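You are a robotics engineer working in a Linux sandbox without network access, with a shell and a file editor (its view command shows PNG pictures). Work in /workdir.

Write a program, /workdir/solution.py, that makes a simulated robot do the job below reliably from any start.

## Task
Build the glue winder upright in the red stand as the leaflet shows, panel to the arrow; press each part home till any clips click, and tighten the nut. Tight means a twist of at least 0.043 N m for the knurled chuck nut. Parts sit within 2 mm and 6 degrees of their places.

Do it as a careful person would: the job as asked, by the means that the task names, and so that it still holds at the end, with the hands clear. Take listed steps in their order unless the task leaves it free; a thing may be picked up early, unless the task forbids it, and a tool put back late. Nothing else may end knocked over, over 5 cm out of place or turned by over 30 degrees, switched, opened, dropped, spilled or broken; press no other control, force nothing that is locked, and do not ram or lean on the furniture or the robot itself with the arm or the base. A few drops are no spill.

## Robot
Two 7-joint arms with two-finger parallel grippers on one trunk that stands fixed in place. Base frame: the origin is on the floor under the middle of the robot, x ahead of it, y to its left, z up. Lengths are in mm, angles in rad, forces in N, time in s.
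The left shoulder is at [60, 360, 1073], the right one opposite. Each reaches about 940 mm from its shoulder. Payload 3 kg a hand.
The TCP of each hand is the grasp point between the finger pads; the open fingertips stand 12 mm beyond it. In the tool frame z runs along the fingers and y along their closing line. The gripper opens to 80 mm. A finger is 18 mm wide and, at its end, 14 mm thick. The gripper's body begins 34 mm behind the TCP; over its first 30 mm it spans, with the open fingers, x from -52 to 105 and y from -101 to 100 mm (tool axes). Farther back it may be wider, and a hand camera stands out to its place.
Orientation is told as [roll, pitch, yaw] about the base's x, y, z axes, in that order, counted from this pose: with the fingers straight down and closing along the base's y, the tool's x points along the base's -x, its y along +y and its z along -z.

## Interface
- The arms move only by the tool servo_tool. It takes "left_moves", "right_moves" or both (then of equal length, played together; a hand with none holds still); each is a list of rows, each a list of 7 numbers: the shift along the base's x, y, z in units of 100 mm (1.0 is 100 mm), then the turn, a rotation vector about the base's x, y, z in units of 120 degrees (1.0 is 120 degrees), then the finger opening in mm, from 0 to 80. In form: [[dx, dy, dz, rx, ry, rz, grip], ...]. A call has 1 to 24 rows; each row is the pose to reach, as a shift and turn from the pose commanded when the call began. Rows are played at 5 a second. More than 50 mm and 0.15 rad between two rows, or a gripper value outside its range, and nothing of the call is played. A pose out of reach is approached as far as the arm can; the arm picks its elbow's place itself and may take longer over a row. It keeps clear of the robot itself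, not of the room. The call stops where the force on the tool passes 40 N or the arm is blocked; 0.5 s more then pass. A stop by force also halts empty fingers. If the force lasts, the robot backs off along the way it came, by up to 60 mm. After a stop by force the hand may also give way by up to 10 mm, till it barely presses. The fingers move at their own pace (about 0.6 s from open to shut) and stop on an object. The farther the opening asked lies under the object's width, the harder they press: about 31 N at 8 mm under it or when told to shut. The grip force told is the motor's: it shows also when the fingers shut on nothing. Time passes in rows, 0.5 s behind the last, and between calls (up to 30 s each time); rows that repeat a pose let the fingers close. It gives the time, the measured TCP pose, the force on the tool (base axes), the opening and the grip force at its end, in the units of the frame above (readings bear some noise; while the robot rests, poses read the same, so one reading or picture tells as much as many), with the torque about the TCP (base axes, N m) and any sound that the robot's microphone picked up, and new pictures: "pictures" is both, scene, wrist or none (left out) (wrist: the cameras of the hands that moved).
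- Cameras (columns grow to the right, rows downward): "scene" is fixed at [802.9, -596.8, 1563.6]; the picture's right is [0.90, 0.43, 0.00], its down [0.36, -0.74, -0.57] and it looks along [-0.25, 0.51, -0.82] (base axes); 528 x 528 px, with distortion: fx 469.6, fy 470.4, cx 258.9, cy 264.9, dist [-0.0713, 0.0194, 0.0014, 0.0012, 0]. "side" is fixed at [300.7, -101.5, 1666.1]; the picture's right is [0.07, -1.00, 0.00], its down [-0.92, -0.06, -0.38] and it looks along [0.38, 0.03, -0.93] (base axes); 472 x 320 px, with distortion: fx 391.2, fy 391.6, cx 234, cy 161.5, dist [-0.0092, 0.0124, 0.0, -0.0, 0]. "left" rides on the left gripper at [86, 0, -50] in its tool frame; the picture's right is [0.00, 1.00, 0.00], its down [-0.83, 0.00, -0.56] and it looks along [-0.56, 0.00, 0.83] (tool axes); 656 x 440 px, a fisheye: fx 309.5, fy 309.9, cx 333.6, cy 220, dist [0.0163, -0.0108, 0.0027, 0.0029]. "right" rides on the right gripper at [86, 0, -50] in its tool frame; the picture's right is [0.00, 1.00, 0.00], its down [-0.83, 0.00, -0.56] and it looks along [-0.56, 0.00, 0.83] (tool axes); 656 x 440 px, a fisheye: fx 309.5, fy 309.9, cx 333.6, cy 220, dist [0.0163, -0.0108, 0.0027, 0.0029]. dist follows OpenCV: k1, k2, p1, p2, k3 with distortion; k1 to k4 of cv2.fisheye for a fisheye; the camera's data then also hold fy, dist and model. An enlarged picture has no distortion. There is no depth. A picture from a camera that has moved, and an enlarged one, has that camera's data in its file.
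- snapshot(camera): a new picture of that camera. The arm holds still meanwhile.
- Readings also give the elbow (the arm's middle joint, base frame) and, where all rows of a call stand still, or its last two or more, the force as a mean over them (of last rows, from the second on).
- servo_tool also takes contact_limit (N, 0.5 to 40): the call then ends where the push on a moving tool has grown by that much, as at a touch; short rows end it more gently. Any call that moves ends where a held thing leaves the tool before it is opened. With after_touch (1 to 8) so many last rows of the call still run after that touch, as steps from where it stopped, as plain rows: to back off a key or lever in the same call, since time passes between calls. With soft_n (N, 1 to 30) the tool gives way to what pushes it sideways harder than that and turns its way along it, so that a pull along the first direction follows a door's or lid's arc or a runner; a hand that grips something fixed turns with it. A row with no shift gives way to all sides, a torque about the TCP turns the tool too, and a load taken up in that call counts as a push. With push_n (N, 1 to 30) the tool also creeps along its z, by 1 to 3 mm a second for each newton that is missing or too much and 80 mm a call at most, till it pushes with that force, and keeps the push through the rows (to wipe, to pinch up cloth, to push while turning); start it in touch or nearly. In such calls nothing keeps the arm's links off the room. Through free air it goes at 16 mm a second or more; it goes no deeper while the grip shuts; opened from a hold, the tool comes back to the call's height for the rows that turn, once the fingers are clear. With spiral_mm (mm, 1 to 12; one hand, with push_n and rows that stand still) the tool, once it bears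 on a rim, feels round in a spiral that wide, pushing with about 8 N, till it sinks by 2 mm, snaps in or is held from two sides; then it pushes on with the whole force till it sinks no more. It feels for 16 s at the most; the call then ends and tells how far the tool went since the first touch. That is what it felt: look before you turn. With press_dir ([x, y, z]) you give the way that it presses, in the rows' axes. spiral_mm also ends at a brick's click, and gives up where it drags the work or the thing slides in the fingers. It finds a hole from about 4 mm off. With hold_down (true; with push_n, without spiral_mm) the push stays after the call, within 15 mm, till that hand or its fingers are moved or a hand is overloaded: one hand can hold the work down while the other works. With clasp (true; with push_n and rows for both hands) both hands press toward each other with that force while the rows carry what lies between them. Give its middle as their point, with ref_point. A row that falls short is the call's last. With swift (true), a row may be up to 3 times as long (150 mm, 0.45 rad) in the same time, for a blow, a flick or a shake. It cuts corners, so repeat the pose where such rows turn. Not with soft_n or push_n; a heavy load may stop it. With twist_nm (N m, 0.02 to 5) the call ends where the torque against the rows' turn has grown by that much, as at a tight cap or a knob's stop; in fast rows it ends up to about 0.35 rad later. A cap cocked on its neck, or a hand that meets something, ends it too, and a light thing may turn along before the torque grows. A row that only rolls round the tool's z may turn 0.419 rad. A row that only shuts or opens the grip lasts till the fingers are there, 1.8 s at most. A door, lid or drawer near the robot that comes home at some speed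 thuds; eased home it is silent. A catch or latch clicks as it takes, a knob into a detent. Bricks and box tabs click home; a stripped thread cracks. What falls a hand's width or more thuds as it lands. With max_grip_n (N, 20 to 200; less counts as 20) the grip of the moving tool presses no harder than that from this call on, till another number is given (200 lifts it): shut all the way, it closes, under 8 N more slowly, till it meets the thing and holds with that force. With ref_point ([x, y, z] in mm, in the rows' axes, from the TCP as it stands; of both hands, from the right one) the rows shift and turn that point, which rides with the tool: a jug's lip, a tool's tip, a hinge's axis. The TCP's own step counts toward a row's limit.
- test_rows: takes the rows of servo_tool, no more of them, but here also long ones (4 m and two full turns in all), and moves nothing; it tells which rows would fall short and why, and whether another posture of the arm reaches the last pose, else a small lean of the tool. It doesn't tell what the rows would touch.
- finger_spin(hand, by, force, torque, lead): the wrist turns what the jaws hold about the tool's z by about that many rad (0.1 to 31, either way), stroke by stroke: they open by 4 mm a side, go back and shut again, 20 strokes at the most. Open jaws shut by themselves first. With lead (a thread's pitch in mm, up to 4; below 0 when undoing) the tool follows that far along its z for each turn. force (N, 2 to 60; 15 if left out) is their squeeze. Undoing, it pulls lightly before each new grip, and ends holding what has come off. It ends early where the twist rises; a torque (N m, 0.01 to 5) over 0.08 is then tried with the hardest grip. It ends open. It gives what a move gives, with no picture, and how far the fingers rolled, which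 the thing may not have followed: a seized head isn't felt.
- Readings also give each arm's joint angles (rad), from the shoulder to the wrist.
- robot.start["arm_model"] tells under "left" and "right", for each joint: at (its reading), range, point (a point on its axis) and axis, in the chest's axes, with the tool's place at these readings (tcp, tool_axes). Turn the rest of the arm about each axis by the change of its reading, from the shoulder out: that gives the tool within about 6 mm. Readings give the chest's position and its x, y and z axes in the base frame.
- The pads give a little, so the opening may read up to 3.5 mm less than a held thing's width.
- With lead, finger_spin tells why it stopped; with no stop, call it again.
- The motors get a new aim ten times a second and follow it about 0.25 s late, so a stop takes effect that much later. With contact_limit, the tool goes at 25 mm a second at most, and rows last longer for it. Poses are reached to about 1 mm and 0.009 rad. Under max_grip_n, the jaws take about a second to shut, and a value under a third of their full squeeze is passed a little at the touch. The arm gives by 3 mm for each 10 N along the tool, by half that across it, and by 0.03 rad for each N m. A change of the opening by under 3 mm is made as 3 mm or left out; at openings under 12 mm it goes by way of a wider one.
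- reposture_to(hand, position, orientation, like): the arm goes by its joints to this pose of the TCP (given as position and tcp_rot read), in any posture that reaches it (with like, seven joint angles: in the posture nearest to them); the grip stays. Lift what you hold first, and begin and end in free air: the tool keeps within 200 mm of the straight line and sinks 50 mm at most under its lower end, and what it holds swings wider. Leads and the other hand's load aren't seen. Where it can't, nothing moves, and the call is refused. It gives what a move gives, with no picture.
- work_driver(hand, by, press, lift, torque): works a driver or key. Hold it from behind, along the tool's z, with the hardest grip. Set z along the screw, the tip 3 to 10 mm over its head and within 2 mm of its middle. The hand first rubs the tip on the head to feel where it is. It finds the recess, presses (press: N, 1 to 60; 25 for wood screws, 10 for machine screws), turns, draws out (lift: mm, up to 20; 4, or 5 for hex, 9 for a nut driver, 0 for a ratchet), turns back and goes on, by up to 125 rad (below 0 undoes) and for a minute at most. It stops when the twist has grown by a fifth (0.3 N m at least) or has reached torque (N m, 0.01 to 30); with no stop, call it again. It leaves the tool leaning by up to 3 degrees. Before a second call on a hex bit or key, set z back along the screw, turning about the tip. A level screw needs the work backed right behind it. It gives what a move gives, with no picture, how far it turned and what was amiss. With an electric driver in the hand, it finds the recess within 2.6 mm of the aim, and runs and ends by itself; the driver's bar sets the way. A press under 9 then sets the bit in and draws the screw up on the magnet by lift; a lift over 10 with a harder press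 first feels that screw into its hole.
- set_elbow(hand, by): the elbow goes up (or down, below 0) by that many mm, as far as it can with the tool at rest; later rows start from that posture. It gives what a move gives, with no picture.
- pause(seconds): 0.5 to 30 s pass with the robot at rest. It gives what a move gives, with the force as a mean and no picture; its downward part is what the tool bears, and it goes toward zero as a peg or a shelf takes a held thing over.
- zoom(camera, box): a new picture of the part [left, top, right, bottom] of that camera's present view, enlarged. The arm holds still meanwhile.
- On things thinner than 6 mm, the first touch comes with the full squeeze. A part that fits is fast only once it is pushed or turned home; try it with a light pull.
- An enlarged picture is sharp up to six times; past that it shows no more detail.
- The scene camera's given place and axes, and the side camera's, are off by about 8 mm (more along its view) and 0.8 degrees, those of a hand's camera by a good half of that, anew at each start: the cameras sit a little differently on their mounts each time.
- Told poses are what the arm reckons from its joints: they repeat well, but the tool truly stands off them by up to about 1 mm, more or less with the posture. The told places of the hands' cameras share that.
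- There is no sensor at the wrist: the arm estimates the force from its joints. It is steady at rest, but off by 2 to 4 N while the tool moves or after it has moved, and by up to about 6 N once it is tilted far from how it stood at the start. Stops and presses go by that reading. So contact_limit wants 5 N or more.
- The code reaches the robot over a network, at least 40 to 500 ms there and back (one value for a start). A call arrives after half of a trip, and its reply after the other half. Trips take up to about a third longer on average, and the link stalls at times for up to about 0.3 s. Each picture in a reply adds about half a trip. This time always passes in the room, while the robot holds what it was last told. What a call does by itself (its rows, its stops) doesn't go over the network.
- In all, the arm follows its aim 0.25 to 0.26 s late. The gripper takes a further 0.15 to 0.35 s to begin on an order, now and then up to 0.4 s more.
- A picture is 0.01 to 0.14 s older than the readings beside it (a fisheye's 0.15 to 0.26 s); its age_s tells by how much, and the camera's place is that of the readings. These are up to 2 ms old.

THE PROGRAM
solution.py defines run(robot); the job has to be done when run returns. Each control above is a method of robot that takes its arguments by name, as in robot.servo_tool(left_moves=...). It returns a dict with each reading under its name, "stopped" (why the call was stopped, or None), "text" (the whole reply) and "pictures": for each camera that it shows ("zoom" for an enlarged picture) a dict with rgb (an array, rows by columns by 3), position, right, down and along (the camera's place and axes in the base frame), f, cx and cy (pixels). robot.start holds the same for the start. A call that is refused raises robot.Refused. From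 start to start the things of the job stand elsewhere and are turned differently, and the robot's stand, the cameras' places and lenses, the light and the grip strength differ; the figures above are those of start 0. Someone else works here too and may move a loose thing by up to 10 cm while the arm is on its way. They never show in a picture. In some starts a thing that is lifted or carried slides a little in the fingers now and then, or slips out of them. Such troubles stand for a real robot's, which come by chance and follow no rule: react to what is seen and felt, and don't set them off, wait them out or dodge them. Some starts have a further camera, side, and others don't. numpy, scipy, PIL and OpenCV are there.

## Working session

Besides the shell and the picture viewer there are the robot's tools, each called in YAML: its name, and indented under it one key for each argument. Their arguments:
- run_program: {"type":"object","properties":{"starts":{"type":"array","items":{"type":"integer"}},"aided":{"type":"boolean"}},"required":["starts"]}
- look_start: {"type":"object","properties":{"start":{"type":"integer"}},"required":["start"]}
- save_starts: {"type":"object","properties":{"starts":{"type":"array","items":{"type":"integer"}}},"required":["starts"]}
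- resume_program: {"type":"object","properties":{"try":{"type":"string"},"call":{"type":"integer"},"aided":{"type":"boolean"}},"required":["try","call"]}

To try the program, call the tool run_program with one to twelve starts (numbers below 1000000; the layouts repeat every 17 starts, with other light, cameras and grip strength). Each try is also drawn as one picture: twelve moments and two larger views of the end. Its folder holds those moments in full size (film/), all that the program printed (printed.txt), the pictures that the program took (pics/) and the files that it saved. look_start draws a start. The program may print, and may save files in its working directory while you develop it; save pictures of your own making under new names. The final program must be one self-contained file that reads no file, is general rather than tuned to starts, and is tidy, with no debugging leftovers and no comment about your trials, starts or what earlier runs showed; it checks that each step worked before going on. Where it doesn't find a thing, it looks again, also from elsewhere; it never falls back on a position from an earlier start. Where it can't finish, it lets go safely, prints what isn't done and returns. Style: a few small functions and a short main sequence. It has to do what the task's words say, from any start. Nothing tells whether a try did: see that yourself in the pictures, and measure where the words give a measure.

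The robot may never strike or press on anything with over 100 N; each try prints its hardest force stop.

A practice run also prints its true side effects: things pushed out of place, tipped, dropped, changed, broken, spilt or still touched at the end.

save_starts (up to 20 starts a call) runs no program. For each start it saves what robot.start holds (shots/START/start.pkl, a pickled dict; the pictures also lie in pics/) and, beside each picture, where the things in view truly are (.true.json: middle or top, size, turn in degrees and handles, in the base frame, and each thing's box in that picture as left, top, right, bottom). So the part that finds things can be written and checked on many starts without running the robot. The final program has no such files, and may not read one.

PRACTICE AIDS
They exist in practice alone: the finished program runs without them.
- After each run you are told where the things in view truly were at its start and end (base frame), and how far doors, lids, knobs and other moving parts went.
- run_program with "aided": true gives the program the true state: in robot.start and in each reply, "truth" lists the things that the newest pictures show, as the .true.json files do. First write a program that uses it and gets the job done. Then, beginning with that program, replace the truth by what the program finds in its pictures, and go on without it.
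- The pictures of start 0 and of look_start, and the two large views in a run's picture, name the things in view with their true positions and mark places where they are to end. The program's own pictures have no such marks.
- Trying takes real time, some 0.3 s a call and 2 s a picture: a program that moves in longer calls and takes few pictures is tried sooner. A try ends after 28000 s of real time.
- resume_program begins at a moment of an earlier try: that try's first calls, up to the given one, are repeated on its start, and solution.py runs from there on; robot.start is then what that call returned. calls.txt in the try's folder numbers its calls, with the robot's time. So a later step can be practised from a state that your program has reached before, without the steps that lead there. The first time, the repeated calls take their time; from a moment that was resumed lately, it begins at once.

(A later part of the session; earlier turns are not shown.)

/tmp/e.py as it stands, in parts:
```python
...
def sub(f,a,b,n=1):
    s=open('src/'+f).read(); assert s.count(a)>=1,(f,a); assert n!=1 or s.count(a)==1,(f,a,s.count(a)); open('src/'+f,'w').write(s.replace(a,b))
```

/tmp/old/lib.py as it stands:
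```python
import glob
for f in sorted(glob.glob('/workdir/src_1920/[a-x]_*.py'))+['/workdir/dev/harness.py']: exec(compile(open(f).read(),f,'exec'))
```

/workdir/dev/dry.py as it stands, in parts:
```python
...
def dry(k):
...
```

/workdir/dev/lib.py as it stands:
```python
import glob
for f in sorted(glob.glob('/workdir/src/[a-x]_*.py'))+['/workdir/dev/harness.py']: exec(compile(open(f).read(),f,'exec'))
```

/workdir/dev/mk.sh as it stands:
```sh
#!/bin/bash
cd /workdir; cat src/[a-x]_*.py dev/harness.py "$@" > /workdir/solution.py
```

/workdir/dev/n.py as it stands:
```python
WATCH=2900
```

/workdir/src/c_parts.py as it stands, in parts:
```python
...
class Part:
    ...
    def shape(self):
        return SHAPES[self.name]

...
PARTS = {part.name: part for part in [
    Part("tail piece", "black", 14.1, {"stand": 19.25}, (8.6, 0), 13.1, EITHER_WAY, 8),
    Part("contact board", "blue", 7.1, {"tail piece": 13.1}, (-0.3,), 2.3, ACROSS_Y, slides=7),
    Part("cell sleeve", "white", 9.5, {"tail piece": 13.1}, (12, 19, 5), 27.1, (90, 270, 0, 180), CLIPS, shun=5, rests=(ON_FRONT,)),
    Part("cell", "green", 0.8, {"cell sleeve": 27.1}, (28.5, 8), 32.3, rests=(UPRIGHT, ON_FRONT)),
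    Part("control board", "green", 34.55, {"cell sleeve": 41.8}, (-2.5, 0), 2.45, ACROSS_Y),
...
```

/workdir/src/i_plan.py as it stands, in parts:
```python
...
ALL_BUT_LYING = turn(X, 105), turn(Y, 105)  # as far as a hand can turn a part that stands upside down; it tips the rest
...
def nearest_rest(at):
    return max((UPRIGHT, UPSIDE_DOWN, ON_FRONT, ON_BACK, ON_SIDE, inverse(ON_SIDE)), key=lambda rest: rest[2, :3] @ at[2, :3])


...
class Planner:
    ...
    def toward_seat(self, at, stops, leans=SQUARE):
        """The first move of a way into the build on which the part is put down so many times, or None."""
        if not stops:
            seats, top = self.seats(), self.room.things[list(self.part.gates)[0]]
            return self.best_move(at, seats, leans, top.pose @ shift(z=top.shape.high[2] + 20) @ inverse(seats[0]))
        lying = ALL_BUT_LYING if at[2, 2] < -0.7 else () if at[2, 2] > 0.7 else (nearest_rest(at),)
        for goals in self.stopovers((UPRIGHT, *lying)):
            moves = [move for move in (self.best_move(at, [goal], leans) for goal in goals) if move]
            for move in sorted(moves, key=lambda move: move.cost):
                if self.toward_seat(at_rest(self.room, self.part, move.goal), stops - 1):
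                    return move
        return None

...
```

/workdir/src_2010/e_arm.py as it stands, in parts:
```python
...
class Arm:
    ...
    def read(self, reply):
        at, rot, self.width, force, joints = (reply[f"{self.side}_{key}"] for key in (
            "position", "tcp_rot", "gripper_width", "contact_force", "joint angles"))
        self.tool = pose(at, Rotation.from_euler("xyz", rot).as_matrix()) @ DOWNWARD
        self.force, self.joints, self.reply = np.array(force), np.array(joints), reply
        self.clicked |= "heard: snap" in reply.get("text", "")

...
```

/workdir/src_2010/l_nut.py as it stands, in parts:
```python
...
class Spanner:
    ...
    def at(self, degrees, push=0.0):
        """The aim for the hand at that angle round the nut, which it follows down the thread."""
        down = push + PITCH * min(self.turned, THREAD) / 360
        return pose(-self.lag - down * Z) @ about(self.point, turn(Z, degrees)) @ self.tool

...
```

```bash
cd /workdir; cat src/j_hands.py; cat /tmp/t4.py
```

```text
# ---------------------------------------------------------------- taking and putting down

def over(room, arm, tool, opening, margin, way=Z):
    """The tool's pose, raised that way till the hand and its load are that far from everything."""
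    boxes, dots = hand_boxes(opening, arm.load), room.dots()
    for _ in range(150):
        if min(gap(boxes, tool, dots), lowest(boxes, tool) - room.table - 5) >= margin:
            break
        tool = pose(2 * way) @ tool
    return tool


def settled(part, at):
    """The pose with a small tilt taken out, and with its x level if the part is round and doesn't stand."""
    if not part.sides and abs(at[2, 2]) < 0.99:
        at = at @ turn(Z, np.degrees(np.arctan2(at[2, 0], -at[2, 1])))
    tilt = np.cross(at[:3, :3] @ nearest_rest(at)[2, :3], Z)
    return about(apply(at, part.shape.middle), nudge(np.r_[0, 0, 0, tilt])) @ at if np.linalg.norm(tilt) < 0.09 else at


def side_steps(arm, hover, point):
    """Poses from which the camera sees the point otherwise than from the hover pose, the best first."""
    def cost(tool):
        rays = unit([apply(each, arm.mount[:3, 3]) - point for each in (hover, tool)])
        return max(28 - np.degrees(np.arccos(min(rays[0] @ rays[1], 1))), 0) + angle(tool, arm.tool) / 60

    swings = [(Z, degrees) for degrees in (50, -50, 30, -30)] + [(hover[:3, 1], degrees) for degrees in (25, -25)]
    return sorted([about(point, turn(*swing)) @ hover for swing in swings], key=cost) + [shift(z=50) @ hover]


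def fit_resting(room, part, views):
    """Fits a loose part's pose to the views, and tells how well it shows then."""
    thing = room.things[part.name]
    right_way_round(views, thing, 4, (4, 4, 6))
    thing.pose = settled(part, thing.pose)
    thing.pose = shift(z=max(np.max(room.floor(thing.dots, -4) - thing.dots[:, 2]) - 1, 0)) @ thing.pose
    shares = fit([(view, thing) for view in views], {thing: slack(pose(thing.middle), 1, (0.01, 0.01, 2))},
                 (1.2,), (0.25, 0.2, 0.15, 0.1))
    note('  shown %.2f'%showing(thing, views, np.nan_to_num(shares)))
    return showing(thing, views, np.nan_to_num(shares))


def fit_propped(room, part, views):
    """As fit_resting, for a part that may lie aslant on an edge."""
    steps = range(-24, 25, 12)
    tilts = [each for each in itertools.product(steps, steps, steps if part.sides else [0]) if 0 < np.linalg.norm(each) < 35]
    best_of(views, room.things[part.name], [nudge(np.r_[0, 0, 0, np.radians(each)]) for each in tilts], 3, 3, 5, 0.5, 0.4)
    return fit_resting(room, part, views)


def measure(room, move):
    """Fits the part's pose to two close views, and tells whether it is there. Less will do where it was found anew."""
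    arm, part, opening = move.arm, move.grasp.part, move.grasp.opening
    thing = room.things[part.name]
    room.park(room.other(arm))
    hover = over(room, arm, move.tool, opening, 12)
    if not any(room.try_move(arm, over(room, arm, tool, opening, 12), opening) for tool in side_steps(arm, hover, thing.middle)):
        room.move(arm, shift(z=30) @ hover, opening)
    views = [room.look(arm, thing.middle, part.shape.radius + 12, room.screens())]
    room.move(arm, hover, opening)
    views.append(room.look(arm, thing.middle, part.shape.radius + 12, room.screens()))
    needed = 0.13 if room.misses_at(part, thing.middle) else 0.2
    return fit_resting(room, part, views) > 0.35 or fit_propped(room, part, views) > needed


def rise(room, arm, margin=15):
    """Goes straight up till the hand and its load are clear, or as far as the arm gets once the other one has made way."""
    goal = over(room, arm, arm.aim, arm.width, margin)
    if arm.play(path(arm.aim, goal, speed=8)) and "other arm" in arm.reply["text"]:
        room.make_way_for(arm)
        arm.play(path(arm.aim, goal, speed=8))
    if arm.reply["stopped"] or distance(arm.aim, goal) > margin - 2:
        raise Trouble(f"the {arm.side} hand doesn't get clear")


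def grip(room, move):
    """Takes hold of the part. The fingers come down along its sides, also where it lies aslant."""
    arm, grasp, name = move.arm, move.grasp, move.grasp.part.name
    across = (room.things[name].pose @ grasp.pose)[:3, 1]
    hover = over(room, arm, move.tool, grasp.opening, 10, unit(Z - across[2] * across))
    room.tried.append(move.tool)
    room.move(arm, hover, grasp.opening, rest=0)
    if not arm.home_in(move.tool):
        raise Trouble(f"something is in the way of the {arm.side} hand")
    load = inverse(arm.tool) @ move.tool @ move.load
    arm.set_grip(0, rest=2, max_grip_n=20 if grasp.part.top < 3 else 200)
    note('  width',arm.width,'of %.1f'%grasp.width,arm.reply[arm.side+'_finger_force'])
    if not arm.has_hold(grasp):
        raise Trouble(f"the fingers didn't get the {name}")
    thing = room.things.pop(name)
    arm.load = Thing(thing.shape, centred(thing.shape, pose(load[:3, 3], move.load[:3, :3])))
    arm.grasp, arm.taken_from, arm.clicked = grasp, thing.pose, False


def let_go(room, arm):
    """Opens the fingers and draws them back. Gives the part that they held."""
    thing = room.things[arm.grasp.part.name] = arm.held()
    arm.load = None
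    arm.set_grip(arm.grasp.opening, rest=2)
    rise(room, arm, 8)
    return thing


def put_down(room, arm, goal):
    tool = goal @ inverse(arm.load.pose)
    room.move(arm, over(room, arm, tool, arm.width, 12), rest=1)
    arm.home_in(tool)
    thing = let_go(room, arm)
    if thing.dots[:, 2].min() > room.table + 15:
        room.lose(arm.grasp.part.name)
    elif abs(goal[2, 2] - ALL_BUT_LYING[0][2, 2]) < 0.01:
        thing.pose = at_rest(room, arm.grasp.part, thing.pose)


def take(room, part, plan=Planner.next_move, depth=0):
    """Takes the part by the move that the plan gives, once nothing is in the way and a close look bears it out."""
    looks = []
    for _ in range(9):
        if part.name not in room.things and not find(room, part):
            raise Trouble(f"the {part.name} is nowhere to be seen")
        move = plan(Planner(room, part, looks))
        note(part.name,*((move.arm.side,label(move.grasp),'last' if move.last else 'stopover %s'%six(move.goal),move.blockers) if move else ('NO WAY',six(room.things[part.name].pose))))
        if not move:
            room.lose(part.name)
            raise Trouble(f"there is no way to bring the {part.name} to its place")
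        if move.blockers and depth < 2:
            needed = np.r_[apply(move.tool, HAND_CORNERS), room.things[part.name].dots]
            persist(room, put_aside, PARTS[move.blockers[0]], needed, depth + 1, tries=2)
        elif move.blockers:
            break
        elif looks and looks[-1].arm is move.arm and (len(looks) > 1 or angle(looks[-1].tool, move.tool) < 40):
            grip(room, move)
            rise(room, move.arm)
            return move
        elif measure(room, move):
            looks.append(move)
        else:
            room.lose(part.name)
            looks = []
    raise Trouble(f"the {part.name} can't be taken")


def put_aside(room, part, away_from, depth=0):
    move = take(room, part, lambda planner: planner.move_aside(away_from), depth)
    put_down(room, move.arm, move.goal)


def clear_round_stand(room):
    """Puts those parts aside which no hand would get at once the build has grown as far as their turn."""
    future, stand = copy.copy(room), room.things["stand"]
    future.things, future.built = dict(room.things), list(room.built)
    for part in PARTS.values():
        if part.name in room.things and np.linalg.norm(room.things[part.name].middle - stand.middle) < 130:
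            future.things[part.name] = room.things[part.name]
            planner = Planner(future, part)
            planner.spare = SPARE_AT_LEAST
            if not any(planner.reaches(hold.arm, hold.tool) for hold in planner.holds_at(planner.at, SQUARE)):
                put_aside(room, part, apply(stand.pose, outline(0, 140)))
        future.things[part.name] = Thing(part.shape, future.things[part.base].pose @ shift(z=part.seat))
        future.built.append(part.name)


def fetch(room, part):
    """Takes the part in a way that lets it go into the build; turns it or hands it on by putting it down."""
    for _ in range(5):
        move = take(room, part)
        if move.last:
            return move
        put_down(room, move.arm, move.goal)
    raise Trouble(f"the {part.name} can't be brought into a fit position")
import sys; args=sys.argv[1:]; sys.argv=sys.argv[:1]
exec(open('dev/dry.py').read().split("\nfor k in")[0].split("\nif __name__")[0])
k=args[0]
for n,rn in [a.split(':') for a in args[1:]]:
    part=PARTS[n]; rest=dict(down=UPSIDE_DOWN,front=ON_FRONT,side=ON_SIDE)[rn]
    R,room=load(k); LINE.clear()
    for m,p in PARTS.items():
        if m==n: break
        room.things[m]=Thing(p.shape,room.things[p.base].pose@shift(z=p.seat)); room.built.append(m)
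    spots=Planner(room,part).free_spots(); spot=spots[rng.integers(len(spots))]
    room.things[n]=resting(part.shape,rest,rng.uniform(0,360),spot); t0=time.time()
    mv=Planner(room,part).next_move()
    res=None
    if mv:
        res=(mv.arm.side,label(mv.grasp),'lean %.0f'%np.degrees(np.arccos(mv.goal[2,2])),'low %.0f'%(apply(mv.goal,part.shape.skin)[:,2].min()-room.table),mv.blockers,'%.0fs'%(time.time()-t0))
        try: grip(room,mv); rise(room,mv.arm); put_down(room,mv.arm,mv.goal)
        except Trouble as e: res+=(str(e),)
    print(k,n,rn,res,n in room.things,'short',R.short,flush=True)
```

```bash
cd /workdir; cat src/c_parts.py src/a_head.py src/x_main.py; cat /tmp/e.py; cat dev/dryall.sh; cat dev/final.sh
```

```text
UPRIGHT, UPSIDE_DOWN, ON_FRONT, ON_BACK, ON_SIDE = np.eye(4), turn(X, 180), turn(X, 90), turn(X, -90), turn(Y, 90)
FLIPS = [turn(axis, 180) for axis in (X, Y, Z)]
CLIPS = 27.0  # the hardest push on a part with clips; it slips in the fingers beyond that


@dataclass(eq=False)
class Part:
    """What the leaflet tells of a part. Heights on it count from its bottom, those in the build from the stand's foot."""
    name: str
    colour: str  # by which it is sought
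    seat: float  # the height of its bottom over that of its last gate
    gates: dict  # the parts that guide it on its way down, each with the height on it where that begins
    tips: tuple  # the heights on it at which the fingertips may end, the best first
    top: float  # the height up to which the pads can hold it
    sides: tuple = ()  # the turns of a hand that closes along its y at which it fits the fingers; none if it is round
    press: float = 4.0
    shun: float = 0.2  # what it costs to grip it from a side beyond the first two; a very thin wall may cling to a pad
    slides: float = 0.0  # how far it may be left to slide home, where the fingers can't follow it
    lean: float = 5.0  # how many degrees it may lean at its seat
    rests: tuple = (UPRIGHT,)  # how it is likely to lie
    mark: float = None  # the height up to which it catches the eye, if not all of it does

    @property
    def shape(self):
        return SHAPES[self.name]

    @property
    def base(self):
        return list(self.gates)[-1]

    @property
    def travel(self):
        """How far it goes down from the mouth of its last gate."""
        return self.gates[self.base] - self.seat

    @property
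    def drops(self):
        """Whether it has to be let go before it is in its gate."""
        return self.slides > self.travel

    @property
    def has_clips(self):
        return self.press == CLIPS

    def width(self, side, tips):
        """How wide it is between the pads of a hand that is turned by side and reaches down to that height."""
        corners = self.shape.triangles.reshape(-1, 3)
        return 2 * np.max(corners[corners[:, 2] > tips] @ turn(Z, side)[:3, 1])

    def stances(self, rests):
        """These rests, each with the yaws in which to look for it."""
        count = int(np.clip(self.shape.radius, 12, 30))
        return [(rest, 180 * i / count) for rest in rests
                for i in range(2 * count if abs(rest[2, 2]) < 0.5 else count if self.sides else 1)]

    def guises(self, tumbled):
        """How it may show, each a shape with its stances and how likely that is."""
        others = [rest for rest in (UPRIGHT, UPSIDE_DOWN, ON_FRONT, *((ON_BACK, ON_SIDE) if self.sides else ()))
                  if tumbled and not any(rest is likely for likely in self.rests)]
        return [(ROD_IN_HOLDER if self.name == "rod" else self.shape, self.stances(self.rests), 1.0),
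                *[(self.shape, self.stances([rest]), 0.9) for rest in others]]


ACROSS_Y, EITHER_WAY = (0, 180), (0, 180, 90, 270)
PARTS = {part.name: part for part in [
    Part("tail piece", "black", 14.1, {"stand": 19.25}, (8.6, 0), 13.1, EITHER_WAY, 8),
    Part("contact board", "blue", 7.1, {"tail piece": 13.1}, (-0.3,), 2.3, ACROSS_Y, slides=7),
    Part("cell sleeve", "white", 9.5, {"tail piece": 13.1}, (12, 19, 5), 27.1, (90, 270, 0, 180), CLIPS, shun=5, rests=(ON_FRONT,)),
    Part("cell", "green", 0.8, {"cell sleeve": 27.1}, (28.5, 8), 32.3, rests=(UPRIGHT, ON_FRONT)),
    Part("control board", "green", 34.55, {"cell sleeve": 41.8}, (-2.5, 0), 2.45, ACROSS_Y),
    Part("motor mount", "orange", 37.95, {"cell sleeve": 41.8}, (2, 9), 13.9, EITHER_WAY, CLIPS),
    Part("motor", "steel", 5.1, {"motor mount": 13.9}, (10.5, 15), 20.4, EITHER_WAY, 6),
    Part("gearbox", "gold", 15.5, {"motor": 22.85}, (3, 14), 18.3, EITHER_WAY, 6),
    Part("bearing", "blue", 18.4, {"gearbox": 43.4}, (0.8,), 5.2),
    Part("housing", "grey", 7.1, {"gearbox": 18.35, "motor mount": 13.9, "tail piece": 13.1}, (64, 40, 10), 90,
         EITHER_WAY, CLIPS, rests=(ON_FRONT, ON_BACK), mark=24),
    Part("nose piece", "black", 84.4, {"gearbox": 43.4, "housing": 90}, (6.6,), 10.4, EITHER_WAY, CLIPS),
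    Part("chuck body", "gold", 35.6, {"gearbox": 43.4}, (0.8,), 10, press=CLIPS, rests=(ON_FRONT,)),
    Part("collet", "copper", 9.7, {"chuck body": 18.7}, (10.2, 5), 13.1, slides=5.5, lean=7),
    Part("rod", "steel", 0.4, {"collet": 13.15}, (66, 40), 94, press=5, lean=15),
    Part("nut", "blue", 13.3, {"rod": 78.5, "chuck body": 18.7}, (3, 9), 15.6),
]}
ON_THE_SHAFT = ("motor", "gearbox", "bearing", "nose piece")
"""Builds the glue winder in the red stand, part by part, as its leaflet shows.

Every part has a small 3D model. Its pose is found by fitting the model's edges to enlarged pictures of the
hand cameras. One hand carries a part, the other one looks on, and each step is checked before the next begins.
Lengths are in mm, forces in N, and poses are 4 x 4 matrices in the base frame.
"""
import copy
import itertools
from dataclasses import dataclass, replace

import cv2
import numpy as np
from scipy.spatial import cKDTree
from scipy.spatial.transform import Rotation

X, Y, Z = np.eye(3)


class Trouble(Exception):
    """A step did not work."""


# ---------------------------------------------------------------- poses

def pose(at=(0, 0, 0), rot=np.eye(3)):
    matrix = np.eye(4)
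    matrix[:3, :3], matrix[:3, 3] = rot, at
    return matrix


def shift(x=0.0, y=0.0, z=0.0):
    return pose((x, y, z))


def turn(axis, degrees):
    return pose(rot=Rotation.from_rotvec(np.radians(degrees) * np.asarray(axis, float)).as_matrix())


def about(point, rotation):
    """The same turn, with its axis through the point."""
    return pose(point) @ rotation @ pose(-np.asarray(point))


def nudge(step):
    """The pose for a shift and a rotation vector, six numbers in all."""
    return pose(step[:3], Rotation.from_rotvec(step[3:]).as_matrix())


def inverse(p):
    return pose(-p[:3, :3].T @ p[:3, 3], p[:3, :3].T)


def apply(p, points):
    return np.asarray(points, float) @ p[:3, :3].T + p[:3, 3]


def unit(v):
    v = np.asarray(v, float)
    return v / (np.linalg.norm(v, axis=-1, keepdims=True) + 1e-12)


def rotvec(a, b):
    """The rotation vector that turns pose a into pose b, in the base's axes."""
    return Rotation.from_matrix(b[:3, :3] @ a[:3, :3].T).as_rotvec()


def angle(a, b):
    return np.degrees(np.linalg.norm(rotvec(a, b)))


def distance(a, b):
    return np.linalg.norm(a[:3, 3] - b[:3, 3])


def heading(v):
    return np.degrees(np.arctan2(v[1], v[0]))




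# ---------------------------------------------------------------- the job

def free_hands(room):
    """After a step that failed: puts back what a hand still holds, notes what it has lost, and draws the hands up."""
    for arm in room.arms:
        if arm.load:
            arm.play([arm.aim], 0, rest=2)
            part = arm.grasp.part
            if part.name in room.built:
                let_go(room, arm)
            elif arm.width > arm.grasp.width / 3:
                rise(room, arm)
                put_down(room, arm, arm.taken_from)
            else:
                room.things[part.name], arm.load = arm.held(), None
                room.lose(part.name)
        arm.play([arm.aim], max(arm.grip, arm.width + 7), rest=1)
        rise(room, arm)


def persist(room, step, *arguments, tries=8):
    """Does a step; if it fails, frees the hands and tries it again."""
    for again in range(tries):
        try:
            if again:
                free_hands(room)
            return step(room, *arguments)
        except (Trouble, room.refusal) as trouble:
            note('TROUBLE',__import__('traceback').format_exc())
            reason = trouble
    raise Trouble(reason)


def is_in_seat(room, part):
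    """Whether a part that was last known to be at the build has ended in its seat, after another press if need be."""
    was, seat = room.things.get(part.name), room.things[part.base].pose @ shift(z=part.seat)
    last = room.misses.get(part.name, [np.full(3, np.inf)])[-1] if was is None else was.middle
    if np.linalg.norm((last - seat[:3, 3])[:2]) > 25:
        return False
    thing, arm = Thing(part.shape, seat), room.nearest_arm(seat[:3, 3])
    room.park(room.other(arm))
    view_from_above(room, arm, thing.middle, 50, away=220)
    watch(room, arm, thing.middle)
    if sight_in_build(room, arm, part, thing) < WELL_SEEN:
        return False
    room.things[part.name] = thing
    return make_sure(room, arm, part)


def build_in(room, part):
    """Brings the part to its seat in the build and presses it home."""
    if not is_in_seat(room, part):
        move = fetch(room, part)
        hold_over(room, move)
        (drop_in if part.drops else push_in)(room, move.arm)
        if not make_sure(room, move.arm, part):
            raise Trouble(f"the {part.name} isn't in its place")
    add_to_build(room, part)


def withdraw(room):
    free_hands(room)
    for arm in room.arms:
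        room.park(arm)


def run(robot):
    room = Room(robot)
    steps = [("look the table over", survey), ("clear round the stand", clear_round_stand),
             *[(f"build the {part.name} in", build_in, part) for part in PARTS.values()],
             ("tighten the nut", tighten), ("set the rod upright", stand_rod)]
    try:
        while steps:
            persist(room, *steps[0][1:])
            steps.pop(0)
        print("The glue winder is built and its nut is tight.")
    except Trouble as trouble:
        print(f"Stopped: {trouble}. Not done: {', '.join(step[0] for step in steps)}.")
    try:
        persist(room, withdraw)
    except Trouble as trouble:
        print(f"The hands aren't clear: {trouble}.")
import re
def sub(f,a,b,n=1):
    s=open('src/'+f).read(); assert s.count(a)>=1,(f,a); assert n!=1 or s.count(a)==1,(f,a,s.count(a)); open('src/'+f,'w').write(s.replace(a,b))
cd /workdir; S=${1:-dry}; (timeout 560 python3 dev/$S.py 0 36 37 18 20 22 41 42 > /tmp/d1.txt 2>&1 &  timeout 560 python3 dev/$S.py 23 24 25 26 29 31 33 46 48 > /tmp/d2.txt 2>&1; wait); cat /tmp/d1.txt /tmp/d2.txt | cut -c1-520 | sed 's/  */ /g'
#!/bin/bash
cd /workdir; cat src/[a-x]_*.py | grep -vE '^\s*note\(' > solution.py; python3 -m py_compile solution.py && wc -l solution.py; grep -n "note(" solution.py
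```

```bash
cd /workdir; cat > /tmp/t5.py <<'E'
import sys; sys.argv=sys.argv[:1]
exec(open('dev/dry.py').read().split("\nfor k in")[0].split("\nif __name__")[0])
for n,p in PARTS.items(): print(n, p.shape.low.round(1) if hasattr(p.shape,'low') else '', p.shape.high.round(1), round(p.shape.radius,1))
E
timeout 100 python3 /tmp/t5.py
```

```text
tail piece [-16. -13.   0.] [16.  13.  13.1] 21.6
contact board [-12.5  -9.6   0. ] [12.5  9.6  3.2] 15.8
cell sleeve [-12.5  -9.4   0. ] [12.5  9.4 41.8] 26.1
cell [-8.2 -8.2  0. ] [ 8.2  8.2 33.8] 20.5
control board [-13.3  -9.7   0. ] [13.3  9.7  2.8] 16.5
motor mount [-13.2  -9.6   0. ] [13.2  9.6 13.9] 17.8
motor [-7.7 -6.   0. ] [ 7.7  6.  22.8] 15.1
gearbox [-9.2 -7.4  0. ] [ 9.2  7.4 43.4] 24.7
bearing [-6.4 -6.4  0. ] [6.4 6.4 5.2] 9.3
housing [-16.  -13.3   0. ] [16. 13. 90.] 49.5
nose piece [-16. -13.   0.] [16.  13.  10.9] 21.3
chuck body [-6.3 -6.3  0. ] [ 6.3  6.3 18.7] 12.9
collet [-3.2 -3.2  0. ] [ 3.2  3.2 13.2] 7.9
rod [-0.9 -0.9  0. ] [ 0.9  0.9 94.2] 47.1
nut [-8. -8.  0.] [ 8.   8.  15.6] 13.7
```

```bash
cd /workdir; python3 - <<'E'
exec(open('/tmp/e.py').read())
sub('i_plan.py',"""        lying = ALL_BUT_LYING if at[2, 2] < -0.7 else () if at[2, 2] > 0.7 else (nearest_rest(at),)
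""","""        is_flat = self.part.shape.high[2] < 8  # it wouldn't stay on its edge
        lying = () if is_flat or at[2, 2] > 0.7 else ALL_BUT_LYING if at[2, 2] < -0.7 else (nearest_rest(at),)
""")
E
(timeout 200 python3 /tmp/t4.py 0 "contact board:down" "control board:down" "bearing:down" > /tmp/o1.txt 2>&1 &
timeout 200 python3 /tmp/t4.py 36 "contact board:down" "control board:down" "nose piece:down" > /tmp/o2.txt 2>&1; wait); cat /tmp/o1.txt /tmp/o2.txt
```

```text
0 contact board down ('right', '180/150', 'lean 75', 'low 40', [], '0s') False short 0
0 control board down ('left', '180/150', 'lean 75', 'low 40', [], '1s') False short 0
0 bearing down ('left', '90/150', 'lean 75', 'low 40', [], '3s') False short 0
36 contact board down None True short 0
36 control board down None True short 0
36 nose piece down ('left', '90/150', 'lean 105', 'low 5', [], '0s') True short 0
```

```bash
cd /workdir; (for r in 18 20 22 37; do timeout 100 python3 /tmp/t4.py $r "contact board:down" "control board:down" ; done > /tmp/o1.txt 2>&1 &
for r in 36 36 41 42 23; do timeout 100 python3 /tmp/t4.py $r "control board:down" "contact board:down" ; done > /tmp/o2.txt 2>&1; wait); cat /tmp/o1.txt /tmp/o2.txt
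```

```text
18 contact board down ('right', '180/150', 'lean 75', 'low 40', [], '0s') False short 0
18 control board down ('left', '180/150', 'lean 75', 'low 40', [], '1s') False short 0
20 contact board down ('left', '180/150', 'lean 75', 'low 40', [], '1s') False short 0
20 control board down ('left', '180/150', 'lean 75', 'low 40', [], '1s') False short 0
22 contact board down ('left', '180/150', 'lean 75', 'low 40', [], '1s') False short 0
22 control board down ('left', '180/150', 'lean 75', 'low 40', [], '1s') False short 0
37 contact board down ('left', '180/150', 'lean 75', 'low 40', [], '1s') False short 0
37 control board down ('right', '180/150', 'lean 75', 'low 40', ['motor'], '1s') False short 0
36 control board down None True short 0
36 contact board down ('left', '180/150', 'lean 75', 'low 40', [], '1s') False short 0
36 control board down None True short 0
36 contact board down ('left', '180/150', 'lean 75', 'low 40', [], '1s') False short 0
41 control board down None True short 0
41 contact board down ('right', '180/150', 'lean 75', 'low 35', [], '0s') False short 0
42 control board down None True short 0
42 contact board down ('left', '180/150', 'lean 75', 'low 40', [], '1s') False short 0
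23 control board down ('right', '180/150', 'lean 75', 'low 40', [], '1s') False short 0
23 contact board down ('right', '180/150', 'lean 75', 'low 40', [], '1s') False short 0
```

```bash
cd /workdir; ls; ls -d */044* 2>/dev/null | head; for d in $(ls -d runs/044* tries/044* 2>/dev/null); do echo $d; ls $d | head -5; done; cat dev/harness.py dev/harness2.py dev/w.py dev/res.sh
```

```text
__pycache__
dev
pics
runs
shots
solution.py
src
src_0230
src_1540
src_1730
src_1820
src_1920
src_2010
start0
summ.py
runs/044_start109
runs/044_start73
runs/044_start74
runs/044_start76
runs/044_start78
runs/044_start88
runs/044_start109
calls.txt
cp_bearing.pkl
cp_cell.pkl
cp_cell_sleeve.pkl
cp_chuck_body.pkl
runs/044_start73
calls.txt
cp_bearing.pkl
cp_cell.pkl
cp_cell_sleeve.pkl
cp_clear_round_stand.pkl
runs/044_start74
calls.txt
cp_clear_round_stand.pkl
cp_survey.pkl
cp_tail_piece.pkl
cp_withdraw.pkl
runs/044_start76
calls.txt
cp_bearing.pkl
cp_cell.pkl
cp_cell_sleeve.pkl
cp_chuck_body.pkl
runs/044_start78
calls.txt
cp_bearing.pkl
cp_cell.pkl
cp_cell_sleeve.pkl
cp_chuck_body.pkl
runs/044_start88
calls.txt
cp_bearing.pkl
cp_cell.pkl
cp_cell_sleeve.pkl
cp_chuck_body.pkl


import pickle, time, os, sys
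np.set_printoptions(precision=2, suppress=True, linewidth=170)
def truth(o):
    t=o.get('truth'); t=t['things'] if isinstance(t,dict) else t
    return {x['name']:x for x in t or []}
_vi=View.__init__
def _init(s,picture,*a,**k): _vi(s,picture,*a,**k); s.rgb=picture['rgb']
View.__init__=_init
def pack(v): return dict(pic=dict(rgb=v.rgb,f=v.focal,cx=v.centre[0],cy=v.centre[1]),carrier=v.carrier,mount=v.mount.pose)
def unpack(d): return View(d['pic'],d['carrier'],d['mount'])
def draw(view,things,scale=1):
    im=view.rgb.copy()
    if scale!=1: im=cv2.resize(im,None,fx=scale,fy=scale,interpolation=cv2.INTER_CUBIC)
    for t,col in zip(things,itertools.cycle([(255,0,255),(255,255,0),(0,255,255)])):
        ids,w=view.edges(t); u=(view.pixels(apply(t.pose,t.shape.points[ids]))+.5)*scale-.5
        for p in u: cv2.circle(im,(int(p[0]*16),int(p[1]*16)),14,col,-1,cv2.LINE_AA,4)
    return np.ascontiguousarray(im[::-1,::-1] if view.camera[2,1]>0 else im)
def sheet(ims,out,cols=3,size=560,labels=None):
    ims=[cv2.resize(i,(size,size),interpolation=cv2.INTER_AREA) for i in ims]
    for i,l in zip(ims,labels or []): cv2.putText(i,str(l),(4,16),0,.5,(255,255,0),1,cv2.LINE_AA)
    while len(ims)%cols: ims.append(np.zeros_like(ims[0]))
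    cv2.imwrite(out,np.vstack([np.hstack(ims[i:i+cols]) for i in range(0,len(ims),cols)])[...,::-1])
def six(p): return np.r_[p[:3,3],np.degrees(Rotation.from_matrix(p[:3,:3]).as_rotvec())]
LONG={'tail piece':'tail piece','blue contact board':'contact board','round cell':'cell','green control board':'control board','drive motor':'motor','gearbox':'gearbox','ball bearing':'bearing','winding rod':'rod','cell sleeve':'cell sleeve','motor mount':'motor mount','tool housing':'housing','nose piece':'nose piece','chuck body':'chuck body','knurled chuck nut':'nut','collet':'collet'}
ALLSH={**SHAPES,**POSTS,'stand':STAND,'bolts':BOLTS,'leaflet':LEAFLET,'next kit':NEXT_KIT,'wall':WALL}
def freeze(room): return dict(tints=[a.tint for a in room.arms],things={n:t.pose.copy() for n,t in room.things.items()},built=list(room.built),table=room.table,misses=dict(room.misses),aims=[a.aim for a in room.arms],grasps=[a.grasp and {**vars(a.grasp),'part':a.grasp.part.name} for a in room.arms],arms=[(a.mount,a.grip,None if a.load is None else ([n for n in SHAPES if SHAPES[n] is a.load.shape][0],a.load.pose)) for a in room.arms])
def thaw(room,f):
    room.things={n:Thing(ALLSH[n],p.copy()) for n,p in f['things'].items()}; room.built=list(f['built']); room.table=f['table']; room.misses=dict(f['misses'])
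    for a,t in zip(room.arms,f.get('tints',())): a.tint=t
    for a,(m,g,l) in zip(room.arms,f['arms']): a.mount,a.grip,a.load=m,g,l and Thing(SHAPES[l[0]],l[1])
    for a,g in zip(room.arms,f.get('grasps',())): 
        if isinstance(g,dict): a.grasp=Grasp.__new__(Grasp); vars(a.grasp).update(g,part=PARTS[g['part']])
def note(*a): pass
def label(g):
    p=g.pose; side=heading(p[:3,1])-90; tilt=np.degrees(np.arctan2(-(turn(Z,-side)@p)[0,2],-p[2,2]))
    return ('end' if abs(p[2,1])>.5 else '%d/%d'%(round(side)%360,round(tilt)))+('L%dS%d'%(g.lean,g.skew) if g.lean or g.skew else '')


import builtins, re, resource
START=int(re.findall(r'start(\d+)',os.getcwd())[-1]) if 'start' in os.getcwd() else -1
def note(*a):
    with open('log.txt','a') as f: builtins.print(*a,file=f)
class Proxy:
    def __init__(s,robot,start=None,calls=0): s.r=robot; s.start=start or robot.start; s.calls=calls; s.Refused=robot.Refused; s.last=robot.start; s.truth={}
    def __getattr__(s,name):
        f=getattr(s.r,name)
        def g(**k):
            s.calls+=1; o=f(**k); s.last=o
            if o.get('truth'): s.truth.update({LONG.get(n,n):t for n,t in truth(o).items()})
            if name!='zoom':
                with open('joints.txt','a') as fj: builtins.print(s.calls,name[:5],*[x for sd in ('left','right') if sd+'_moves' in k or k.get('hand')==sd for x in (sd,np.round(o[sd+'_joint angles'],2),np.round(o[sd+'_position']),np.round(o[sd+'_elbow']))],sys._getframe(2).f_code.co_name,sys._getframe(3).f_code.co_name,file=fj)
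                extra=[l for l in o['text'].split('\n') if not re.match(r'(left_|right_|chest|t:|truth)',l) and l.strip()]
                extra=[l for l in extra if not re.match(r'(left|right) joints allow|stops so far',l)]
                if extra or o.get('stopped'): note('   #',s.calls,name,('|'.join(extra) or o.get('stopped'))[:400])
            return o
        return g
LOOKS=[]; NDUMP=[0]
_look=Room.look
def _l(s,*a,**k): v=_look(s,*a,**k); LOOKS.append(v); del LOOKS[:-4]; return v
Room.look=_l
def dump(tag,views,things,P):
    f='d%03d_%s'%(P.calls,tag.replace(' ','_'))
    sheet([draw(v,things) for v in views],f+'.jpg',cols=len(views),size=640)
    pickle.dump(dict(views=[pack(v) for v in views],things=[([n for n in ALLSH if ALLSH[n] is t.shape][0],t.pose.copy()) for t in things],arms=[(a.tool,a.width) for a in ROOM[0].arms]),open(f+'.pkl','wb'))
ROOM=[]
def checkpoint(room,P,tag,**more):
    st={k:v for k,v in P.start.items() if k!='truth'}
    pickle.dump(dict(calls=P.calls,room=freeze(room),start=st,**more),open('cp_%s.pkl'%tag.replace(' ','_'),'wb')); note('checkpoint',tag,'call',P.calls,'t',P.last.get('t'),'cpu %.0f'%time.process_time(),'MB',resource.getrusage(0).ru_maxrss//1024)
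def begin(robot):
    import signal
    def boom(*a): raise SystemExit('WATCHDOG')
    signal.signal(signal.SIGALRM,boom); signal.alarm(globals().get('WATCH',900))
    f='/workdir/dev/resume%d.pkl'%START
    if robot.start['t']>0.5:
        c=pickle.load(open(f,'rb')); P=Proxy(robot,c['start'],c['calls']); room=Room(P); thaw(room,c['room'])
        for i,a in enumerate(room.arms): a.read(robot.start); a.aim=c['room']['aims'][i] if distance(c['room']['aims'][i],a.tool)<3 else (note('REPLAY DIVERGED'),a.tool)[1]
    else: c=None; P=Proxy(robot); room=Room(P)
    ROOM[:]=[room]
    return P,room,c
def versus(P,name,thing):
    t=P.truth.get(name)
    return '' if t is None else 'vs truth %s yaw %.1f tilt %.1f'%(thing.middle-t['centre'],t['yaw'],t['tilt'])
def use(P,room):
    g=globals()
    m0,s0=g['measure'],g['sight']
    def m1(room,move):
        th=room.things[move.grasp.part.name]; was=th.pose.copy(); ok=m0(room,move)
        note(' measure',move.grasp.part.name,ok,'moved',th.middle-apply(was,th.shape.middle),'%.1f'%angle(was,th.pose),six(th.pose),'low %.2f'%(th.dots[:,2].min()-room.floor(th.middle)),versus(P,move.grasp.part.name,th))
        dump('m',LOOKS[-2:],[th],P); return ok
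    def s1(room,arm,thing,*a,**k):
        was=thing.pose.copy(); S=room.things['stand'].pose.copy(); r=s0(room,arm,thing,*a,**k); S1=room.things['stand'].pose
        note(' sight',P.calls,'moved',six(inverse(was)@thing.pose),'build',(S1-S)[:3,3],'in stand',six(inverse(S1)@thing.pose),'last',six(inverse(S1)@room.things[[n for n in room.built if n in room.things][-1]].pose),np.round(r,2)[:2] if np.ndim(r) else '%.2f'%r)
        dump('s',LOOKS[-2:],[thing]+[room.things[n] for n in room.built[::-1] if n in room.things and room.things[n] is not thing][:2],P); return r
    g['measure'],g['sight']=m1,s1
def stack(P,room):
    S=room.things['stand'].pose
    return ' '.join('%s %s/%.0f'%(n[:4],apply(inverse(S),P.truth[n]['centre']).round(1),P.truth[n]['tilt']) for n in room.built[-3:] if n in P.truth)
_run=run
def run(robot):
    P,room,c=begin(robot); use(P,room); g=globals(); id0,p0,l0=identify,persist,let_go
    def id1(room,parts,views,tumbled=False):
        if not tumbled: pickle.dump(dict(views=[pack(v) for v in views],room=freeze(room),start={k:v for k,v in P.start.items() if k!='truth'},truth=P.truth),open('tiles.pkl','wb'))
        return id0(room,parts,views,tumbled)
    def p1(room,step,*a,**kw):
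        if kw: return p0(room,step,*a,**kw)
        tag=a[0].name if a else step.__name__
        if c is not None and (tag=='survey' or tag in c['room']['built']): return
        if c is not None and any(x.load for x in room.arms):
            arm=[x for x in room.arms if x.load][0]; push_in(room,arm); make_sure(room,arm,a[0]); add_to_build(room,a[0])
        else: p0(room,step,*a)
        if tag=='survey':
            note('missing',[n for n in PARTS if n not in room.things])
            for n in PARTS:
                if n in room.things and n in P.truth and np.linalg.norm(room.things[n].middle-P.truth[n]['centre'])>6: note('WRONG',n,versus(P,n,room.things[n]))
        note('TRUTH',stack(P,room)); checkpoint(room,P,tag)
        if tag=='stand_rod' and 'after_rod' in g: after_rod(room,P)
    g['identify'],g['persist'],g['Room']=id1,p1,lambda robot:room
    try: _run(robot)
    except Exception as e:
        import traceback; note(traceback.format_exc()); print('CRASH',room.built[-1],repr(e)[:200])
#!/bin/bash
# res.sh runfolder tag
cd /workdir; k=${1##*start}; cp runs/$1/cp_$2.pkl dev/resume$k.pkl; python3 -c "import pickle;print('$1',pickle.load(open('dev/resume$k.pkl','rb'))['calls'])"
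```

```bash
cd /workdir; timeout 400 bash dev/dryall.sh
```

```text
0 L0 houg:r270/-90L0S-15>lay cele:l90/60 cell:l270/60 mott:l0/-15L16S0 houg:r270/-60>up chuy:r90/-90>lay chuy:r90/-60 nutt:r0/40 arcr120 | calls 376 sim 833 short 264 refold_for rep 1 cpu 25
36 L2 cele:l90/60 geax:r180/15 houg:r270/-90L16S0>lay houg:l270/-60 chuy:r90/-50 colt:r60/-30 nutt:r60/40 arcr120 | calls 359 sim 814 short 0 rep 0 cpu 22
37 L3 houg:l270/-50>up cele:l270/-45 chuy:r90/-60 nutt:r210/40 (8s) arcr120 | calls 344 sim 769 short 0 rep 2 cpu 23
18 L1 colt:r150/0>up chuy:r270/90>lay cele:l270/-45 houg:r90/90>lay houg:l90/60 chuy:l90/-45 nutt:r150/40 arcr120 | calls 363 sim 803 short 0 rep 0 cpu 20
20 L3 houg:l90/60>up cele:l270/-45 chuy:r90/-60 nutt:r210/45 arcr120 | calls 341 sim 765 short 1 grip rep 1 cpu 19
22 L5 cele:l270/-45 houg:l270/-60 chuy:l90/-60 nutt:l60/15>up nutt:l30/40 (8s) arcl120 | calls 344 sim 766 short 0 rep 1 cpu 23
41 L7 cele:r90/60L-8S0>up houg:l90/105>lay houg:l270/-40 chuy:lendL0S15>lay chuy:r90/-50 colt:r330/-15 nutt:r0/40 arcr120 | calls 376 sim 844 short 245 refold_for rep 1 cpu 27
42 L8 cele:l270/-105L16S0>lay nutt:r30/0>up cele:l270/-45 geax:r180/30 beag:r330/-15 houg:r270/-90>lay houg:l90/60 chuy:r90/-50 nutt:r270/40 arcr120 | calls 364 sim 806 short 0 rep 0 cpu 24
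23 L6 cele:l270/-90>lay cele:l90/60 houg:l90/60 chuy:r90/-60 rodd:l30/-15 nutt:l90/40 arcl120 | calls 341 sim 764 short 245 refold_for rep 1 cpu 20
24 L7 cell:r180/0>up cele:r90/60L-16S0>up cele:r270/15 houg:r90/105>lay houg:r90/60>up (9s) chuy:lend>lay chuy:r90/-50 colt:r330/-15 nutt:r180/45 arcr120 | calls 390 sim 878 short 245 refold_for rep 1 cpu 31
25 L8 cele:r90/135>lay cele:l90/60 geax:r0/30 houg:r270/-90>lay houg:r270/-50 chuy:r90/-50 nutt:r210/45 arcr120 | calls 353 sim 788 short 0 rep 0 cpu 24
26 L9 cele:l90/60 houg:l270/-105>lay houg:l270/-45 chuy:r270/60 nutt:l60/40 arcl120 | calls 346 sim 774 short 251 refold_for rep 1 cpu 21
29 L12 cele:l270/-50 beag:r150/15 houg:r270/-60L-16S0>up (17s) chuy:rendL-16S0>lay chuy:l90/-50 colt:l300/-15 nutt:l300/45 arcl120 | calls 358 sim 800 short 130 refold_for rep 2 cpu 37
31 L14 chuy:r270/90>lay motr:r180/0>up cele:l270/-45 motr:r90/45 geax:r180/30 houg:r270/-90>lay houg:r270/-60 chuy:l90/-50 nutt:r90/45 arcr120 | calls 387 sim 865 short 0 rep 1 cpu 22
33 L16 cele:r90/90>lay cele:r90/60 houg:r90/90>lay houg:r270/-60 chuy:r90/-90>lay chuy:r90/-50 nutt:r330/40 arcr120 | calls 382 sim 853 short 0 rep 0 cpu 22
46 L12 cele:l270/-50 houg:r270/-60L-16S0>up (14s) colt:l0/-15 nutt:l210/45 arcl120 | calls 329 sim 726 short 130 refold_for rep 2 cpu 30
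 !! chuck body: missing 
48 L14 motr:r180/0>up cele:l270/-45 cell:r270/15 geax:r0/30 houg:r270/-60 nutt:r300/40 arcr120 | calls 351 sim 792 short 0 rep 0 cpu 17
 !! chuck body: missing 
```

```bash
cd /workdir; for d in runs/044* runs/043*; do echo $d $(tail -1 $d/calls.txt | cut -c1-80); done; echo "WATCH=2700" > dev/n.py; dev/mk.sh dev/harness2.py dev/n.py dev/w.py; python3 -m py_compile solution.py && wc -l solution.py; cp -r src src_2225
```

```text
runs/044_start109 724 1493.7 s servo_tool
runs/044_start73 892 1952.3 s servo_tool
runs/044_start74 1124 2172.3 s servo_tool
runs/044_start76 744 1571.0 s servo_tool
runs/044_start78 685 1342.8 s servo_tool
runs/044_start88 658 1327.7 s servo_tool
runs/043_start100 758 1760.0 s servo_tool
runs/043_start69 679 1373.8 s servo_tool
runs/043_start71 2011 4084.2 s servo_tool
runs/043_start77 721 1331.0 s servo_tool
runs/043_start82 856 1692.4 s servo_tool
runs/043_start92 900 1677.7 s servo_tool
2240 solution.py
```

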